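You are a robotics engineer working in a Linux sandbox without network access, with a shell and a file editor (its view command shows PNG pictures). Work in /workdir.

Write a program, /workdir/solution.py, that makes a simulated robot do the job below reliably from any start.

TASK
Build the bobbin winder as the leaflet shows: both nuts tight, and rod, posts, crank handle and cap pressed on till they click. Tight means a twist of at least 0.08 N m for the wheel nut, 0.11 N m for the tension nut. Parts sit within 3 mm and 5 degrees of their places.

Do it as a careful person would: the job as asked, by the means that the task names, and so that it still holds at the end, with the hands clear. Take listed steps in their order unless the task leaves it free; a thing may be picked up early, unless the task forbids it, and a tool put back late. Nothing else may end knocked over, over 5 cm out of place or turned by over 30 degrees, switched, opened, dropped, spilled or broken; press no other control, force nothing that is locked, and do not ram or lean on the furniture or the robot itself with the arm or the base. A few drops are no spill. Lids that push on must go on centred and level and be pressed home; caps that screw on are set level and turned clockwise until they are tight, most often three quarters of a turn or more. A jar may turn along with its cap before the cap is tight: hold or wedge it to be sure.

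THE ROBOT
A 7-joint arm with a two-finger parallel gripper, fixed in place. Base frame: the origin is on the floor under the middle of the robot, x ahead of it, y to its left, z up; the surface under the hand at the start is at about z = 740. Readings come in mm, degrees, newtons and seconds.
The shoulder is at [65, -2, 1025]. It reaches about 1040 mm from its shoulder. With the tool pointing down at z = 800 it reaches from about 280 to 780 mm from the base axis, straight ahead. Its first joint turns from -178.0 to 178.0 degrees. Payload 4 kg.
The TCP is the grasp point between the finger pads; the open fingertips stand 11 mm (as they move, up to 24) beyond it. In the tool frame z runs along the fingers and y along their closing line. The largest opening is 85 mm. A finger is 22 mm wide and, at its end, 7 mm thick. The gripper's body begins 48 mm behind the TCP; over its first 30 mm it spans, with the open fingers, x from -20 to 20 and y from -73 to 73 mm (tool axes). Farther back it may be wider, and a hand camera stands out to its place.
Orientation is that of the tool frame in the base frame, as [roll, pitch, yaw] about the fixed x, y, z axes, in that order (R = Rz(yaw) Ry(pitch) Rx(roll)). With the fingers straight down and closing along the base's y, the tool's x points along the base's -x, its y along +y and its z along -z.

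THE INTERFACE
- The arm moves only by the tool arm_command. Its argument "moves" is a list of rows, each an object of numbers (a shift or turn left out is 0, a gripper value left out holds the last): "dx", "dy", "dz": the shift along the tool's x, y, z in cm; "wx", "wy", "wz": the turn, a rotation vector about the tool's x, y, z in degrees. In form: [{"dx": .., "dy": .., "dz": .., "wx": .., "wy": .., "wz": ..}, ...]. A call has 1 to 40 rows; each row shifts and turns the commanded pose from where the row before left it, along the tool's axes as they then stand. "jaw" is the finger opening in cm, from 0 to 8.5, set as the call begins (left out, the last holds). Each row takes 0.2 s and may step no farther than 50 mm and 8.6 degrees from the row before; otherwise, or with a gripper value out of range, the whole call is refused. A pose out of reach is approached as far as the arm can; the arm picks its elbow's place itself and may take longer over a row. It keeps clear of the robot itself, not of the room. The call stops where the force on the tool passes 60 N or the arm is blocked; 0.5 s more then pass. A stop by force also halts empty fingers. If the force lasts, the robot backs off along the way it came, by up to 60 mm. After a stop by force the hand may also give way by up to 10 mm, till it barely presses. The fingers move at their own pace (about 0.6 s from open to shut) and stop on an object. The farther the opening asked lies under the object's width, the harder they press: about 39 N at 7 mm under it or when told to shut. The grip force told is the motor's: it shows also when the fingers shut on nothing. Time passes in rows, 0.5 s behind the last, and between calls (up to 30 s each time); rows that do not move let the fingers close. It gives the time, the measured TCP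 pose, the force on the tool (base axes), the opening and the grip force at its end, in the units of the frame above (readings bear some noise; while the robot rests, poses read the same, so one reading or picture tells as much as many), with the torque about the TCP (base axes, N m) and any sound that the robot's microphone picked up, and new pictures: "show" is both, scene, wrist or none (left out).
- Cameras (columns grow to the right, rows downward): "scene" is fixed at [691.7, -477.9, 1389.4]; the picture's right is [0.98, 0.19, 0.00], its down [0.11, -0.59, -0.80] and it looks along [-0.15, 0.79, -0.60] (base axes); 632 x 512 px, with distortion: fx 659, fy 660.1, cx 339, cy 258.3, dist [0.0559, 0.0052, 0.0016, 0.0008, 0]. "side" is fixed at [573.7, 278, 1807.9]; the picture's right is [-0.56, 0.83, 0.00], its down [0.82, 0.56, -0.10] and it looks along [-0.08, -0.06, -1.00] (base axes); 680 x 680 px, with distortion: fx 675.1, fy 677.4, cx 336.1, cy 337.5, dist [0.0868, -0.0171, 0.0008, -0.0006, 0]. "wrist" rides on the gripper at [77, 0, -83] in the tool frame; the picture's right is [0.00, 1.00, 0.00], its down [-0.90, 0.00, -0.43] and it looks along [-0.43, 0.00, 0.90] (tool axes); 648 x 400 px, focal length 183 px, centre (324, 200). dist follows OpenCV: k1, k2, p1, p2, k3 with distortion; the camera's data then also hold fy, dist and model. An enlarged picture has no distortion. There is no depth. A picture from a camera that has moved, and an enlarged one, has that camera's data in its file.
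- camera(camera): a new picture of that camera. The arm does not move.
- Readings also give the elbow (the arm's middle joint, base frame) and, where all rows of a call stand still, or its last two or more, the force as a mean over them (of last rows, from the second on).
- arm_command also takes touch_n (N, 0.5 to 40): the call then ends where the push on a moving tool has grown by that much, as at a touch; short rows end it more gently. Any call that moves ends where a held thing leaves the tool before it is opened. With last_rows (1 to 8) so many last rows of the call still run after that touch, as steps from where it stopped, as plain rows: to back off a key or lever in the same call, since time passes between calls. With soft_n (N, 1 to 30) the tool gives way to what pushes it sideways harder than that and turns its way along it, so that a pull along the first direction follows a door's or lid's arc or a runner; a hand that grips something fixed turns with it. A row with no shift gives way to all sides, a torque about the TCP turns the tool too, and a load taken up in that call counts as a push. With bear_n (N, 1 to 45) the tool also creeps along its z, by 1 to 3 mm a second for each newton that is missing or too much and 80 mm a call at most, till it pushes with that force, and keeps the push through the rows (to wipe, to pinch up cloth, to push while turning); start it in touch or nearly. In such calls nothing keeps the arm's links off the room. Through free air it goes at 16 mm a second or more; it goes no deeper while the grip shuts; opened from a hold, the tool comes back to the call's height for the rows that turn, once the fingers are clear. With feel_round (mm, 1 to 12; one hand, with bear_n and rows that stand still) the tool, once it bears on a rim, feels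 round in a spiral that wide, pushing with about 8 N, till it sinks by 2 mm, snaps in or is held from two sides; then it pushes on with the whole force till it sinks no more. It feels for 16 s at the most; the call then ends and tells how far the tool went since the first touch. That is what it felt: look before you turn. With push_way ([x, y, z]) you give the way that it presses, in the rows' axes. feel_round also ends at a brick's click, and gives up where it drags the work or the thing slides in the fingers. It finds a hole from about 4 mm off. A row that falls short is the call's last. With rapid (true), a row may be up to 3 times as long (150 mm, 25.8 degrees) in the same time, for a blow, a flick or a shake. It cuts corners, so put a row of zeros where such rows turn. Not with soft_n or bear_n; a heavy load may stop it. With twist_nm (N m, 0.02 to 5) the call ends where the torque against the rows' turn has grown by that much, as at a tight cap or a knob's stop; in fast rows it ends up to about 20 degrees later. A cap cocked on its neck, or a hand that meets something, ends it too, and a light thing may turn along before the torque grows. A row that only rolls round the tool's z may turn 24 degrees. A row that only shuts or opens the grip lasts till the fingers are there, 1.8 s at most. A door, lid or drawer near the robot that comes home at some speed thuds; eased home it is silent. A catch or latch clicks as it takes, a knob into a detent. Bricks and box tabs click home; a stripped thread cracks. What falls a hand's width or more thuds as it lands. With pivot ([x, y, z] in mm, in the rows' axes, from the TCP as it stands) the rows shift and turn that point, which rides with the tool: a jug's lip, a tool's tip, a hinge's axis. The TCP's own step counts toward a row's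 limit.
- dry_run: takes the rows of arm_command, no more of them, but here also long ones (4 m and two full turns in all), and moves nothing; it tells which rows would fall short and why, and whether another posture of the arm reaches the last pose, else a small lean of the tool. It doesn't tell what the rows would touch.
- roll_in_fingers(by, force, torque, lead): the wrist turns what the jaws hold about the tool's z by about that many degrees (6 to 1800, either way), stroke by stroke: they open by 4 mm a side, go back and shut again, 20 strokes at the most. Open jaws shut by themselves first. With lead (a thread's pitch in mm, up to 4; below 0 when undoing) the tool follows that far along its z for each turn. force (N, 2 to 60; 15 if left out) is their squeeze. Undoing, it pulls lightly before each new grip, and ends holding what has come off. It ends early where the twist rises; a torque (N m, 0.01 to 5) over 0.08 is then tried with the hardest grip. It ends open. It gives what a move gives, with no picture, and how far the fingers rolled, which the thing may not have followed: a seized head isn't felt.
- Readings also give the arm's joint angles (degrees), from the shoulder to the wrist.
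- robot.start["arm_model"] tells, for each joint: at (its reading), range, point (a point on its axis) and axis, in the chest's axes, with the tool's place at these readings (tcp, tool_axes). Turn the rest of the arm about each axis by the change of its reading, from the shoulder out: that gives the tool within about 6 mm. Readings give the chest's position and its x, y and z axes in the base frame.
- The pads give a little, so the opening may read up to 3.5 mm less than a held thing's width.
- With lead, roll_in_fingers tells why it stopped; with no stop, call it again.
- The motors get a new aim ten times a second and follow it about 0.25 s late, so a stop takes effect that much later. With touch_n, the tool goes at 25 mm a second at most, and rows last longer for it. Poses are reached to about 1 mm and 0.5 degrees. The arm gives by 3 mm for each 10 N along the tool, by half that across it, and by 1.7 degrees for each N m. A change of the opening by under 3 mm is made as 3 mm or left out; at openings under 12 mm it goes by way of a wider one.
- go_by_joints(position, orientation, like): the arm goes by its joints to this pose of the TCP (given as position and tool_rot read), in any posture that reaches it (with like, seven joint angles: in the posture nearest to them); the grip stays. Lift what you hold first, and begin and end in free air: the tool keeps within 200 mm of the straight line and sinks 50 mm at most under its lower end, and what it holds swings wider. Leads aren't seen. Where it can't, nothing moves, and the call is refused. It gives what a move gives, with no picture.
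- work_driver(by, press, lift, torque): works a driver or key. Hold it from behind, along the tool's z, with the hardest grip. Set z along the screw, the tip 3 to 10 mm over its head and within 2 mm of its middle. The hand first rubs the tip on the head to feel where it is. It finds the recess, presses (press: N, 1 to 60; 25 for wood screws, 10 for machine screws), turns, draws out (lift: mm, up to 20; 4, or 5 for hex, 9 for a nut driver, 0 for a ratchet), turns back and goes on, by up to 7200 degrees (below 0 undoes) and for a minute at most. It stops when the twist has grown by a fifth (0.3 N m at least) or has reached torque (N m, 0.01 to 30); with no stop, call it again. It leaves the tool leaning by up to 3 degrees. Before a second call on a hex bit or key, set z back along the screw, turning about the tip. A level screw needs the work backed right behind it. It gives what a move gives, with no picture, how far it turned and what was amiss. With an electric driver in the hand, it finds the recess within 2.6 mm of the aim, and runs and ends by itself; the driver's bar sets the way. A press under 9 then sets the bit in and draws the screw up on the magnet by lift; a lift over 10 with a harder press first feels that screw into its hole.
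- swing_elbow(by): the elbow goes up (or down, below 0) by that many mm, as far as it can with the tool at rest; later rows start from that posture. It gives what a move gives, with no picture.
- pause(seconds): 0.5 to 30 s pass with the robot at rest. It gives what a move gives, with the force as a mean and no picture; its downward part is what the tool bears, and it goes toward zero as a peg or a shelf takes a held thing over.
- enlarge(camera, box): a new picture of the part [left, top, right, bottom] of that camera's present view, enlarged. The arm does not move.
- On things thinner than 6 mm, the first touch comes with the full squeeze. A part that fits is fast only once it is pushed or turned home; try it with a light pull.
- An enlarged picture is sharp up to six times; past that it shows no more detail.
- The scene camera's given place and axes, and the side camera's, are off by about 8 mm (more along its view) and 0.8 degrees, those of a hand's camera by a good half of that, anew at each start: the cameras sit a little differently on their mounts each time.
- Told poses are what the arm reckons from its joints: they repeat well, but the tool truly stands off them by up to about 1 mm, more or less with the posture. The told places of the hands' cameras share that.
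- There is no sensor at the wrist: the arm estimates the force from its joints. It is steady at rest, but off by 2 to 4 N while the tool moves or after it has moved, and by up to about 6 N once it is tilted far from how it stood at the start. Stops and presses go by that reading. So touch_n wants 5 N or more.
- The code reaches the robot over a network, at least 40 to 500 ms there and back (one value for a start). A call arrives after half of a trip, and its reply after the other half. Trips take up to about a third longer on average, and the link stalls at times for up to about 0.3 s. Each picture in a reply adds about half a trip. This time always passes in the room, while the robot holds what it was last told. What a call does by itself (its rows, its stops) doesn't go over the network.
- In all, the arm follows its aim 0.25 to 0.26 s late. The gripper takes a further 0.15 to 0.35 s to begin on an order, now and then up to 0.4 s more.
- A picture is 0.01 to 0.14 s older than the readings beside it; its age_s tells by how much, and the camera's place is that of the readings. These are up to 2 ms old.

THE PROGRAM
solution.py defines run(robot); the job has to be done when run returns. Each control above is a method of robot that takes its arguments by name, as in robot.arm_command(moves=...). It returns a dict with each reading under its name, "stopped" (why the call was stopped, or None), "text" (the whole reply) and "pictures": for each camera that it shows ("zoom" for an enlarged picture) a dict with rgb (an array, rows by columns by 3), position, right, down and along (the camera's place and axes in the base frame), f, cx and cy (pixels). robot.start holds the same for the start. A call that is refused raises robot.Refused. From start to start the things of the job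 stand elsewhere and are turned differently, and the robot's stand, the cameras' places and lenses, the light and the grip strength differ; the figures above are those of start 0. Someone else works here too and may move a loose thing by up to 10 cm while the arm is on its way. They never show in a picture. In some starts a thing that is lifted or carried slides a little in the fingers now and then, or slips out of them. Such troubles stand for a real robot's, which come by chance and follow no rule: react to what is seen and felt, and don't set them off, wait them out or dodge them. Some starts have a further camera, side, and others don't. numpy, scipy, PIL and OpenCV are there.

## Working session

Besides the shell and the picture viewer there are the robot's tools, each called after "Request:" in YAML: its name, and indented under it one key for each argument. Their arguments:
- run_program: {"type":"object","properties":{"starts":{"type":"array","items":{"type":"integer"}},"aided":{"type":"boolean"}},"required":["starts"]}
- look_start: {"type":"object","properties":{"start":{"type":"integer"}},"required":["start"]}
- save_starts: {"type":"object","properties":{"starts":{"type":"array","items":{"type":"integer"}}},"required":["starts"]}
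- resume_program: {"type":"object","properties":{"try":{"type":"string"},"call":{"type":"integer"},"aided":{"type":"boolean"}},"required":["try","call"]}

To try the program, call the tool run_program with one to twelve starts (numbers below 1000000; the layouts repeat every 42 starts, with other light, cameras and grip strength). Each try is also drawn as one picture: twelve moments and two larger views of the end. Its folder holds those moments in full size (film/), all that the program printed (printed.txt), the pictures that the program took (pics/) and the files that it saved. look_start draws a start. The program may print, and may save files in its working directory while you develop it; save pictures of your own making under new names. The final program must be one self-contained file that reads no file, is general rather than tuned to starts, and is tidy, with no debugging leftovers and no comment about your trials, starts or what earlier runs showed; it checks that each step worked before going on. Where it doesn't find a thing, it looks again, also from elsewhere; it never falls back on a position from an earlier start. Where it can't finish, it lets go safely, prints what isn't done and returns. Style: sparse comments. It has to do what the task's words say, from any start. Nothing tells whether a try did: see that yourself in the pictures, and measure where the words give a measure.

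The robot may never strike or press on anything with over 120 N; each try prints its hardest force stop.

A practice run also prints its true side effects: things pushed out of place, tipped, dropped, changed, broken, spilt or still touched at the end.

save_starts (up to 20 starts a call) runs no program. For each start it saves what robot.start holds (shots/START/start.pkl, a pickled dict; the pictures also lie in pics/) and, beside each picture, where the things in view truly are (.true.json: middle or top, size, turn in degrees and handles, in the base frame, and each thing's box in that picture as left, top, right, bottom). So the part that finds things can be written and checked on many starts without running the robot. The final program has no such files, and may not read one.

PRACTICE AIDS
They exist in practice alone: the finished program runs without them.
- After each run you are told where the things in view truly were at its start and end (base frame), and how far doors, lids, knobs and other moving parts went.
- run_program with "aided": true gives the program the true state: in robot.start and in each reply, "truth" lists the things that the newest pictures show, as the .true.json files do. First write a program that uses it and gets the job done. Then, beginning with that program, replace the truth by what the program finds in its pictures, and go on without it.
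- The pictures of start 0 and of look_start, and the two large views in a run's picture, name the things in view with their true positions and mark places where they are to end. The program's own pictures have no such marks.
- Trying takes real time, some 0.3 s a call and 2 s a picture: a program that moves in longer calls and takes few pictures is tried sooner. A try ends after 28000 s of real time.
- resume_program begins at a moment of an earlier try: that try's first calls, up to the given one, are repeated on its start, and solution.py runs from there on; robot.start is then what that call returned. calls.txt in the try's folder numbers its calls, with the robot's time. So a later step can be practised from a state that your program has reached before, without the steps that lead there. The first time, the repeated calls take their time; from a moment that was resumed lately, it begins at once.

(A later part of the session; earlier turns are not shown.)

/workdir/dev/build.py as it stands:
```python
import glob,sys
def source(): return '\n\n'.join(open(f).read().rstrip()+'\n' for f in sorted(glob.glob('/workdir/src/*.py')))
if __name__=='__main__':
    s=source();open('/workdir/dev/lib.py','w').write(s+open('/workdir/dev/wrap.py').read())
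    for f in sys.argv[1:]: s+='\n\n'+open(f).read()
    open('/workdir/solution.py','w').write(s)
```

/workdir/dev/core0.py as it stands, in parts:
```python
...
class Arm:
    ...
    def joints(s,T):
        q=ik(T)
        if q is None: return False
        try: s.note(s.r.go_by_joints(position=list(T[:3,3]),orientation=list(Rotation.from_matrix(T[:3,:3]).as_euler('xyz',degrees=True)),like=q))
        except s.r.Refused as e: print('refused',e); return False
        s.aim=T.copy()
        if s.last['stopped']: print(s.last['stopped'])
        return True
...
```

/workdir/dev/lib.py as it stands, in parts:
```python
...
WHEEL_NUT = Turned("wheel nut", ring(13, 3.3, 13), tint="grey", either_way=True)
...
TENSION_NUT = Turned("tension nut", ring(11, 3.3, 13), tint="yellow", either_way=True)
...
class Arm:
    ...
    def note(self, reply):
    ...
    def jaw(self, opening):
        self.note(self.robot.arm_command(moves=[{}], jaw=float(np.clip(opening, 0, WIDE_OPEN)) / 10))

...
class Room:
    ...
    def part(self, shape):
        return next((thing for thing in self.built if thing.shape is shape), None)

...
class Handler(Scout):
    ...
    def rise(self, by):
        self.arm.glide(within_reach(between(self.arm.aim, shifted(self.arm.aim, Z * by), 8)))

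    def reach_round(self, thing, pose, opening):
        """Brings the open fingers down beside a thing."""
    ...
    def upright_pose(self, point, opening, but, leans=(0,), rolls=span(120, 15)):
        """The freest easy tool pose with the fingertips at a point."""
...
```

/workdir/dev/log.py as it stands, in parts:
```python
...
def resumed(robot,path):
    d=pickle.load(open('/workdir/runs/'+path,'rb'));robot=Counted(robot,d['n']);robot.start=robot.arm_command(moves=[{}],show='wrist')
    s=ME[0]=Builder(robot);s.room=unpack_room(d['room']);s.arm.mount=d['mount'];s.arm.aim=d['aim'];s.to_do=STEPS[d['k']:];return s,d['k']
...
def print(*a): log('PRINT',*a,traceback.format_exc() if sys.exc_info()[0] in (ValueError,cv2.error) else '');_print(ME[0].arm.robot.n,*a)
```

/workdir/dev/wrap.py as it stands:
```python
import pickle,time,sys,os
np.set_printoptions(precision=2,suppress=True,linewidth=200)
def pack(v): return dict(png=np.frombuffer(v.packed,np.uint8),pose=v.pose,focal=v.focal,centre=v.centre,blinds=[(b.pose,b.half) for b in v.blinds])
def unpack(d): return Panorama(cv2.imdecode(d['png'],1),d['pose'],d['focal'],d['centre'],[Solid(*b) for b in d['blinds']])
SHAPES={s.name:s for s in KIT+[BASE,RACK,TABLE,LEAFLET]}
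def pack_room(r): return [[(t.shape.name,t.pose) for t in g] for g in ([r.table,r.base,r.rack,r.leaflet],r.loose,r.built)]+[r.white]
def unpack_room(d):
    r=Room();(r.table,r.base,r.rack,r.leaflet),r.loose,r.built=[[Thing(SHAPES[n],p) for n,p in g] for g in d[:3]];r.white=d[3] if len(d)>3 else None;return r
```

```bash
cd /workdir && cat > dev/x4.py <<'E'
def run(robot):
    s,k=resumed(robot,'039_start42/state10.pkl');a=s.arm
    for sh in (WHEEL_NUT,TENSION_NUT):
        t=s.room.part(sh);w=2*sh.radius
        def yaw(): return [(x.get('turn') or x.get('yaw') or x) for x in a.robot.camera(camera='scene')['truth'] if x['name']==sh.name]
        y=yaw();s.reach_round(t,s.upright_pose(t.place+3.5*Z,w,t,rolls=[0]),w+9);a.jaw(0);out=[]
        for i in range(8):
            r=a.note(a.robot.arm_command(moves=[{'wz':1.5*(i>1)},{},{},{},{}]));out.append(r['moment'][2])
        a.aim=a.pose;a.jaw(w+9);s.rise(100);print(sh.name,'moment per 1.5 degrees',out,'yaw',y,yaw())
E
python3 dev/build.py dev/wrap.py dev/log.py dev/x4.py
```

```text
(no output)
```

Request:
resume_program:
  try: "039_start42"
  call: 544
  aided: true

```text
start 42: the program ran to its end; ended at 1318 s after 35 calls; force stops 0; side effects: none; picture: runs/041_start42/film.png
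truly, at the start (base frame, mm): winder base middle [506.0, 265.0, 775.0], turned -44.0 degrees; brass collar middle [433.0, 618.0, 745.0], turned -44.0 degrees; brass collar middle [261.0, 555.0, 745.0], turned -46.0 degrees; drive wheel middle [676.0, 40.0, 753.0], turned 147.0 degrees; tyred spindle middle [672.0, 332.0, 764.0], turned -86.0 degrees; tension disc middle [250.0, 371.0, 766.0], turned -45.0 degrees; tension disc middle [291.0, 330.0, 766.0], turned -45.0 degrees; tension spring middle [480.0, 605.0, 748.0], turned 88.0 degrees; spool seat middle [815.0, 108.0, 744.0], turned 121.0 degrees; large spool middle [465.0, 104.0, 769.0], turned 38.0 degrees; metal bobbin middle [552.0, 455.0, 745.0], turned -151.0 degrees; metal bobbin middle [401.0, 223.0, 745.0], turned 117.0 degrees; metal bobbin middle [501.0, 513.0, 745.0], turned -55.0 degrees; wheel nut middle [221.0, 514.0, 746.0], turned 57.0 degrees; crank handle middle [843.0, 28.0, 748.0], turned 40.0 degrees; tension nut middle [167.0, 379.0, 746.0], turned -67.0 degrees
truly, at the end (base frame, mm): winder base middle [506.0, 265.0, 775.0], turned -44.0 degrees; brass collar middle [533.0, 249.0, 767.0], turned -96.0 degrees; drive wheel middle [577.0, 206.0, 785.0], turned -47.0 degrees; tyred spindle middle [533.0, 249.0, 796.0], turned -130.0 degrees; tension disc middle [431.0, 278.0, 777.0], turned -143.0 degrees; tension disc middle [432.0, 279.0, 772.0], turned -127.0 degrees; tension spring middle [432.0, 279.0, 788.0], turned 21.0 degrees; spool seat middle [815.0, 108.0, 744.0], turned 121.0 degrees; large spool middle [465.0, 104.0, 769.0], turned 38.0 degrees; metal bobbin middle [552.0, 455.0, 745.0], turned -151.0 degrees; metal bobbin middle [401.0, 223.0, 745.0], turned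 117.0 degrees; metal bobbin middle [501.0, 513.0, 745.0], turned -55.0 degrees; wheel nut middle [577.0, 206.0, 806.0], turned -86.0 degrees; crank handle middle [603.0, 178.0, 800.0], turned -80.0 degrees; tension nut middle [432.0, 278.0, 802.0], turned -134.0 degrees; spool rod middle [373.0, 576.0, 792.0], turned -45.0 degrees
562 wheel nut moment per 1.5 degrees [0.14, 0.15, 0.59, 0.71, 0.68, 0.59, 0.58, 0.51] yaw [-86.0] [-86.0]
579 tension nut moment per 1.5 degrees [0.06, 0.06, 0.05, -0.07, -0.03, -0.02, -0.09, -0.11] yaw [-134.0] [-134.0]
```

```bash
cd /workdir && cat > dev/x4.py <<'E'
def run(robot):
    s,k=resumed(robot,'039_start42/state10.pkl');a=s.arm
    for sh in (TENSION_NUT,):
        t=s.room.part(sh);w=2*sh.radius
        def yaw(): return [(x.get('turn') or x.get('yaw') or x) for x in a.robot.camera(camera='wrist')['truth'] if x['name']==sh.name]
        s.reach_round(t,s.upright_pose(t.place+3.5*Z,w,t,rolls=[0]),w+9)
        def series(by,n):
            out=[a.note(a.robot.arm_command(moves=[{'wz':by},{},{},{},{}]))['moment'][2] for i in range(n)];print(by,out,'open',a.opening,a.squeeze,'q7',a.joints[6],'yaw',yaw())
        series(3,4);series(-3,4);a.jaw(0);series(0,1);series(3,10);series(-3,12);series(3,14)
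        a.aim=a.pose;a.jaw(w+9);s.rise(100)
E
python3 dev/build.py dev/wrap.py dev/log.py dev/x4.py
```

```text
(no output)
```

Request:
resume_program:
  try: "039_start42"
  call: 544
  aided: true

```text
start 42: the program ran to its end; ended at 1352 s after 57 calls; force stops 0; side effects: none; picture: runs/042_start42/film.png
truly, at the start (base frame, mm): winder base middle [506.0, 265.0, 775.0], turned -44.0 degrees; brass collar middle [433.0, 618.0, 745.0], turned -44.0 degrees; brass collar middle [261.0, 555.0, 745.0], turned -46.0 degrees; drive wheel middle [676.0, 40.0, 753.0], turned 147.0 degrees; tyred spindle middle [672.0, 332.0, 764.0], turned -86.0 degrees; tension disc middle [250.0, 371.0, 766.0], turned -45.0 degrees; tension disc middle [291.0, 330.0, 766.0], turned -45.0 degrees; tension spring middle [480.0, 605.0, 748.0], turned 88.0 degrees; spool seat middle [815.0, 108.0, 744.0], turned 121.0 degrees; large spool middle [465.0, 104.0, 769.0], turned 38.0 degrees; metal bobbin middle [552.0, 455.0, 745.0], turned -151.0 degrees; metal bobbin middle [401.0, 223.0, 745.0], turned 117.0 degrees; metal bobbin middle [501.0, 513.0, 745.0], turned -55.0 degrees; wheel nut middle [221.0, 514.0, 746.0], turned 57.0 degrees; crank handle middle [843.0, 28.0, 748.0], turned 40.0 degrees; tension nut middle [167.0, 379.0, 746.0], turned -67.0 degrees
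truly, at the end (base frame, mm): winder base middle [506.0, 265.0, 775.0], turned -44.0 degrees; brass collar middle [533.0, 249.0, 767.0], turned -96.0 degrees; drive wheel middle [577.0, 206.0, 785.0], turned -47.0 degrees; tyred spindle middle [533.0, 249.0, 796.0], turned -130.0 degrees; tension disc middle [431.0, 279.0, 777.0], turned -143.0 degrees; tension disc middle [432.0, 279.0, 772.0], turned -127.0 degrees; tension spring middle [432.0, 279.0, 788.0], turned 20.0 degrees; spool seat middle [815.0, 108.0, 744.0], turned 121.0 degrees; large spool middle [465.0, 104.0, 769.0], turned 38.0 degrees; metal bobbin middle [552.0, 455.0, 745.0], turned -151.0 degrees; metal bobbin middle [401.0, 223.0, 745.0], turned 117.0 degrees; metal bobbin middle [501.0, 513.0, 745.0], turned -55.0 degrees; wheel nut middle [577.0, 206.0, 806.0], turned -86.0 degrees; crank handle middle [603.0, 178.0, 800.0], turned -80.0 degrees; tension nut middle [432.0, 278.0, 802.0], turned -142.0 degrees; spool rod middle [373.0, 576.0, 792.0], turned -45.0 degrees
552 3 [0.0, 0.04, -0.02, 0.02] open 30.8 0.0 q7 -15.4 yaw [-135.0]
557 -3 [0.03, 0.1, 0.03, -0.01] open 30.8 0.1 q7 -6.1 yaw [-135.0]
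560 0 [-0.04] open 21.6 36.8 q7 -6.1 yaw [-134.0]
571 3 [0.13, -0.15, -0.03, -0.04, 0.25, 0.38, 0.27, 0.43, 0.4, 0.37] open 21.1 36.8 q7 -28.8 yaw [-142.0]
584 -3 [0.31, 0.15, 0.03, 0.12, -0.16, 0.04, -0.03, 0.09, 0.16, 0.08, 0.08, -0.03] open 20.4 36.3 q7 -1.1 yaw [-117.0]
599 3 [0.1, 0.19, 0.12, 0.18, 0.17, 0.23, 0.34, 0.14, 0.3, 0.19, 0.36, 0.31, 0.32, 0.23] open 21.6 37.0 q7 -33.6 yaw [-142.0]
```

```bash
cd /workdir && wc -l src/* && free -m
```

```text
  134 src/10_geometry.py
  251 src/20_shapes.py
   73 src/30_hand.py
  197 src/40_vision.py
  207 src/50_arm.py
  120 src/60_room.py
  200 src/62_finder.py
  182 src/65_planner.py
   30 src/68_steps.py
   71 src/70_pilot.py
  184 src/75_survey.py
  270 src/80_handling.py
   88 src/90_job.py
 2007 total
               total        used        free      shared  buff/cache   available
Mem:            3984         360        3635          13         219        3623
Swap:              0           0           0
```

```bash
cd /workdir && cat src/80_handling*
```

```text
# ---------------------------------------------------------------- handling parts

GIVE = 0.3  # how far the arm yields outward at a light touch
PECKS = sorted(grid(span(4, 1), span(2, 1)) @ [[1.3, 0, 0], [0.65, 1.15, 0]],
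               key=lambda peck: norm((peck + 0.1 * X) * [1, 1.7, 0]))


class Handler(Scout):
    """Takes parts up, sets them down and fits them."""

    def __init__(self, robot):
        super().__init__(robot)
        self.taken_at, self.width, self.first_fit = None, 0.0, 0.0

    def lower(self, pose, step, touch):
        """Goes to the pose unless the hand meets something; tells how far above it the hand stays."""
        arm = self.arm
        before = arm.force
        for _ in range(4):
            start = arm.pose
            if (arm.line(pose, step, touch_n=touch) or norm(arm.force - before) > 0.6 * touch
                    or norm((arm.pose - start)[:3, 3]) < 1):
                break
        return arm.pose[2, 3] - pose[2, 3]

    def ease(self, clear=0.0):
        self.arm.shift(Z * (self.arm.pose[2, 3] - self.arm.aim[2, 3] + clear))

    def rise(self, by):
        self.arm.glide(within_reach(between(self.arm.aim, shifted(self.arm.aim, Z * by), 8)))

    def reach_round(self, thing, pose, opening):
        """Brings the open fingers down beside a thing."""
        clear = thing.top + 10 - Body(opening).lowest(pose)
        self.travel(within_reach(shifted(pose, Z * clear)), opening)
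        high = self.lower(pose, 3, 9)
        if high > 1.5 and self.arm.stopped:
            self.rise(clear)
            raise Setback(f"the fingers met something beside the {thing.shape.name}")
        if abs(high) > 0.9 and not self.arm.stopped:
            self.arm.shift(-high * Z)

    def take(self, thing, plan):
        arm, (pose, opening, drop) = self.arm, plan.take
        self.reach_round(thing, pose, opening)
        if drop:
            self.lower(shifted(pose, -drop * Z), 1, 6)
            self.ease(0.4 + tip_reach(plan.width) - tip_reach(opening))
        arm.jaw(0)
        if not -4 < arm.opening - plan.width < 1.5:
            found = arm.opening
            arm.jaw(opening)
            self.rise(thing.shape.height + 20)
            raise Setback(f"the fingers shut to {found:.1f} mm in place of the {thing.shape.name}")
        self.room.loose.remove(thing)
        planned = inv(plan.leave.pose) @ shifted(plan.goal.pose, Z * plan.leave.drop)
        off = (inv(arm.pose) @ shifted(pose, -drop * Z))[:3, 3]
        self.held, self.width = Thing(thing.shape, shifted(planned, off * [1, 0, 1])), arm.opening
        self.taken_at = arm.pose
        self.first_fit = self.gauge([(0.1, 0, 0), (3.5, 0, 0)], 0.3)
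        self.rise(25)

    def holding(self):
        return self.held and self.arm.opening > max(2.0, self.width - 4)

    def let_go(self, opening):
        arm = self.arm
        thing = Thing(self.held.shape, arm.pose @ self.held.pose)
        arm.jaw(opening)
        self.held = None
        self.rise(thing.top + 12 - Body(opening).lowest(arm.aim))

    def withdraw(self):
        """Lifts the hand clear, and lays anything that it holds on a bare place."""
        arm = self.arm
        if self.held and not self.holding():
            self.held = None
        arm.line(self.raised(arm.aim, Body(arm.opening, self.held), 130), 8)
        if self.held:
            thing = Thing(self.held.shape, self.taken_at @ self.held.pose)
            spot = free_spots(self.room, thing)[0]
            slew = turn(Z, bearing(outward(spot)) - bearing(outward(thing.middle)))
            pose = shifted(about(thing.middle, slew) @ self.taken_at, spot - thing.middle)
            pose = shifted(pose, Z * (spot[2] - Body(arm.opening, self.held).lowest(pose)))
            self.travel(within_reach(shifted(pose, 25 * Z)))
            self.lower(within_reach(pose), 1.5, 6)
            self.let_go(arm.opening + 10)
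        arm.line(self.raised(arm.aim, Body(arm.opening), 170))

    def gauge(self, leeways, enough):
        """Sees how the held part sits, with more leeway across, along and in tilt till it fits."""
        arm, held, shape = self.arm, self.held, self.held.shape
        if not self.holding():
            raise Setback(f"the {shape.name} has slipped out")
        view = arm.look(carry(arm.pose, held.middle), shape.reach + 10)
        tool, pad, best = arm.pose, Z * (tip_reach(arm.opening) - 7), None
        coarse, fine = patches([view], carry(tool, held.middle), shape.reach + 14, (2, 5),
                               self.room.solids())
        for across, along, tilt in leeways:
            poses = [tool @ about(pad, turn(Y, a)) @ held.pose for a in span(tilt, 4)]
            shifts = grid(span(across, 0.7), [0], span(along, 0.8)) @ tool[:3, :3].T
            rough = inv(tool) @ best_pose(shape, poses, coarse, shifts, step=2, exact=True)

            def placing(x):
                return tool @ frame(x[:3]) @ about(pad, turn(Y, x[3])) @ rough

            spread = [1 if across else 0.03, 0.5, 1 if along else 0.03, 2 if tilt else 0.3]
            seen = Guess(shape, placing(fit_edges(shape, fine, placing, spread, [6, 4, 3, 2])), fine)
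            if not best or seen.score > best.score + 0.15 * abs(best.score) + 8:
                best = seen
            if best.agreement > enough:
                break
        held.pose = inv(tool) @ best.pose
        return best.agreement

    def regauge(self):
        self.gauge([(0, 0.1, 0), (0, 10, 0), (8, 10, 0), (8, 10, 24)], 0.75 * max(self.first_fit, SURE))

    def gauge_by_touch(self, early):
        """Sets right the held part's distance from the camera, if it touched far too early or late."""
        sight = unit(self.held.middle - LENS[:3, 3])
        slope = self.arm.pose[2, :3] @ sight
        telling = 1.5 < abs(early) < 8 and abs(slope) > 0.35
        if telling:
            self.held.pose = shifted(self.held.pose, -early / slope * sight)
        return telling

    def aim_for(self, goal, like):
        """The tool pose, turned much like the given one, that puts the held part at the goal."""
        axes = swing(like[:3, :3] @ self.held.axis, goal.axis) @ like[:3, :3]
        return frame(goal.place - axes @ self.held.place, axes)

    def set_down(self, plan):
        self.travel(shifted(plan.leave.pose, 16 * Z))
        self.regauge()
        pose = shifted(self.aim_for(plan.goal, plan.leave.pose), Z * plan.leave.drop)
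        self.lower(shifted(pose, -0.7 * Z), 1.5, 6)
        self.let_go(plan.leave.opening)
        self.room.loose.append(plan.goal)

    def least_height(self, pose, heights, opening):
        """The first of these heights over a pose at which the hand has room to let go."""
        solids, bodies = self.room.solids(), [Body(self.arm.opening), Body(opening)]
        for height in heights:
            if all(body.gap(shifted(pose, Z * height), solids, 0.3) >= 0.3 for body in bodies):
                return height
        raise Setback(f"the {self.held.shape.name} sits too deep in the fingers")

    def insert(self, step, plan):
        """Lowers the held part on to its pin or into its hole, trying round about if it meets the rim."""
        arm, (like, opening, drop), short = self.arm, plan.leave, SHORT_OF_HOME[step.finish]
        depth, misses = 16 if step.at is AXLE_AT else 8.5, 0
        self.travel(within_reach(shifted(like, Z * (step.rise - short - drop + 16))))
        self.glance_at_base()
        for _ in range(27):
            self.regauge()
            pose = self.aim_for(home_of(step, self.room), like)
            end = self.least_height(pose, np.arange(short + drop, step.rise - 3, 0.5), opening)
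            pose = shifted(pose, turn(Z, bearing(like[:3, 0])) @ PECKS[misses] - GIVE * outward(like[:3, 3]))
            self.lower(shifted(pose, Z * (step.rise + 3)), 4, 8)
            if not arm.stopped:
                arm.rest()
                arm.aim = between(arm.aim, arm.pose, count=2)[0]
            push = 0 if end > short else 2.5 if step.finish else 0.7
            high = self.lower(shifted(pose, Z * (end - push)), 1.2, 7) + end - push
            if high < max(end + 2.2, step.rise - depth) and high < step.rise - 2.2:
                break
            arm.line(shifted(pose, Z * (max(high, step.rise) + 5)), 5)
            misses = 0 if self.gauge_by_touch(high - step.rise + 0.4) else misses + 1
        else:
            raise Setback(f"the {step.shape.name} would not go on")
        if high > end + 2:
            self.lower(shifted(pose, Z * end), 1.2, 12)
        self.ease()
        self.let_go(opening)

    def upright_pose(self, point, opening, but, leans=(0,), rolls=span(120, 15)):
        """The freest easy tool pose with the fingertips at a point."""
        roll, lean = grid(rolls, leans).T
        axes = leaning(point, roll, lean)
        poses = frame(point - axes[..., 2] * tip_reach(opening), axes)
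        costs = strain(poses) + strain(shifted(poses, 25 * Z)) + np.abs(lean) / 15 + np.abs(roll) / 500
        body, solids = Body(opening), self.room.solids(but, self.room.base)
        for k in np.argsort(costs)[:np.isfinite(costs).sum()]:
            if body.gap(poses[k], solids, 3) >= 3:
                return poses[k]
        raise Setback("there is no room for the hand")

    def press(self, thing, high, force):
        """Presses on a part's top, astride any pin, till it clicks or bears the force; tells if it did."""
        arm, shape = self.arm, thing.shape
        bore = shape.profile[:, 0].min()
        opening = min(2 * bore + 3, 2 * shape.radius - 5) if bore else 0
        top = thing.place + Z * (shape.height + high)
        pose = self.upright_pose(top, opening, thing, span(24, 4))
        self.travel(shifted(pose, 22 * Z), opening)
        clicks, before = arm.clicks, arm.force
        self.lower(shifted(pose, -(high + 3) * Z), 1.5, 6)
        spot = arm.pose[:3, 3]

        def done():
            return arm.clicks > clicks or (arm.force - before)[2] > force

        while not done() and spot[2] - arm.aim[2, 3] < 45 and arm.pose[2, 3] > pose[2, 3] - high - 5:
            if not arm.shift(LEVEL * (spot - arm.pose[:3, 3] + 0.15 * (arm.force - before)) - 2.5 * Z):
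                break
        pressed = done()
        arm.line(shifted(pose, 4 * Z), 4)
        self.rise(20)
        return pressed

    def tighten(self, thing, high):
        """Rolls a nut down its thread; tells whether it stopped hard."""
        arm, width = self.arm, 2 * thing.shape.radius
        nut = Thing(thing.shape, shifted(thing.pose, Z * high))
        self.reach_round(nut, self.upright_pose(nut.place + 3.5 * Z, width, thing, rolls=[-45]), width + 9)
        rolled, tight = 0.0, False
        while not tight and rolled < 3600:
            for by, torque in ((900, 0.2), (90, 0.3)):
                reply = arm.note(arm.robot.roll_in_fingers(by=by, lead=1, torque=torque))
                rolled += max(reply["fingers rolled"], 100)
                if "twist" not in (arm.stopped or ""):
                    break
                tight = True
        arm.aim = arm.pose
        self.rise(25)
        return tight

    def turn_crank(self):
        """Turns the wheel by its crank till that points along the base."""
        arm, room = self.arm, self.room
        wheel, handle = room.part(WHEEL), room.part(HANDLE)
        lever = HANDLE if handle else CRANK_PIN
        for _ in range(4):
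            self.check(handle or wheel)
            by = np.clip(wrap(bearing(room.base.pose[:3, 0]) - bearing(wheel.pose[:3, 0])), -110, 110)
            if abs(by) < (1.8 if handle else 12):
                return
            crank, opening = Thing(lever, wheel.pose @ frame(CRANK)), 2 * lever.radius + 6
            over = np.degrees(np.arcsin(3 / CRANK[0])) * np.sign(by)
            arc = np.array([about(wheel.place, turn(Z, a))
                            for a in (*np.linspace(0, by + over, 3 + int(abs(by + over) / 2.5)), by)])
            ways = [arc @ crank.pose @ frame(Z * (5 + tip_reach(opening)), pointing_down(yaw))
                    for yaw in (0, 180)]
            way = min(ways, key=lambda way: strain(way).max())
            self.reach_round(crank, way[0], opening)
            arm.follow(way[1:], touch_n=12)
            self.rise(lever.height + 10)
            room.turn_wheel(bearing(arm.pose[:3, 0]) - bearing(way[0, :3, 0]))

    def check(self, thing, rise=0.0):
        """How far above its place a built part is seen; None if it is not seen there."""
        room, shape, wheel = self.room, thing.shape, self.room.part(WHEEL)
        poses, radius = [thing.pose], shape.reach + 14 + rise / 3
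        if shape is HANDLE:
            poses = [about(wheel.place, turn(Z, yaw)) @ thing.pose for yaw in span(35, 5)]
            radius += 15
        views = self.close_views(thing.middle, shape.height / 2, radius, but=thing)
        coarse, fine = self.patches_of(thing, views, radius + 4)
        shifts = grid(span(2, 1), span(2, 1), np.arange(-2, rise + 3))
        seen = refined(shape, best_pose(shape, poses, coarse, shifts, exact=True), fine, leeway=1)
        high = seen.place[2] - thing.place[2]
        if seen.agreement < LIKELY or high < -2.5:
            return None
        if shape in (WHEEL, HANDLE):
            crank = seen.pose[:3, 0] if shape is WHEEL else seen.place - wheel.place
            room.turn_wheel(bearing(crank) - bearing(wheel.pose[:3, 0]))
        if shape is not SPRING and norm((seen.place - thing.place) * LEVEL) > 1.4:
            self.refit_base()
        return high
```

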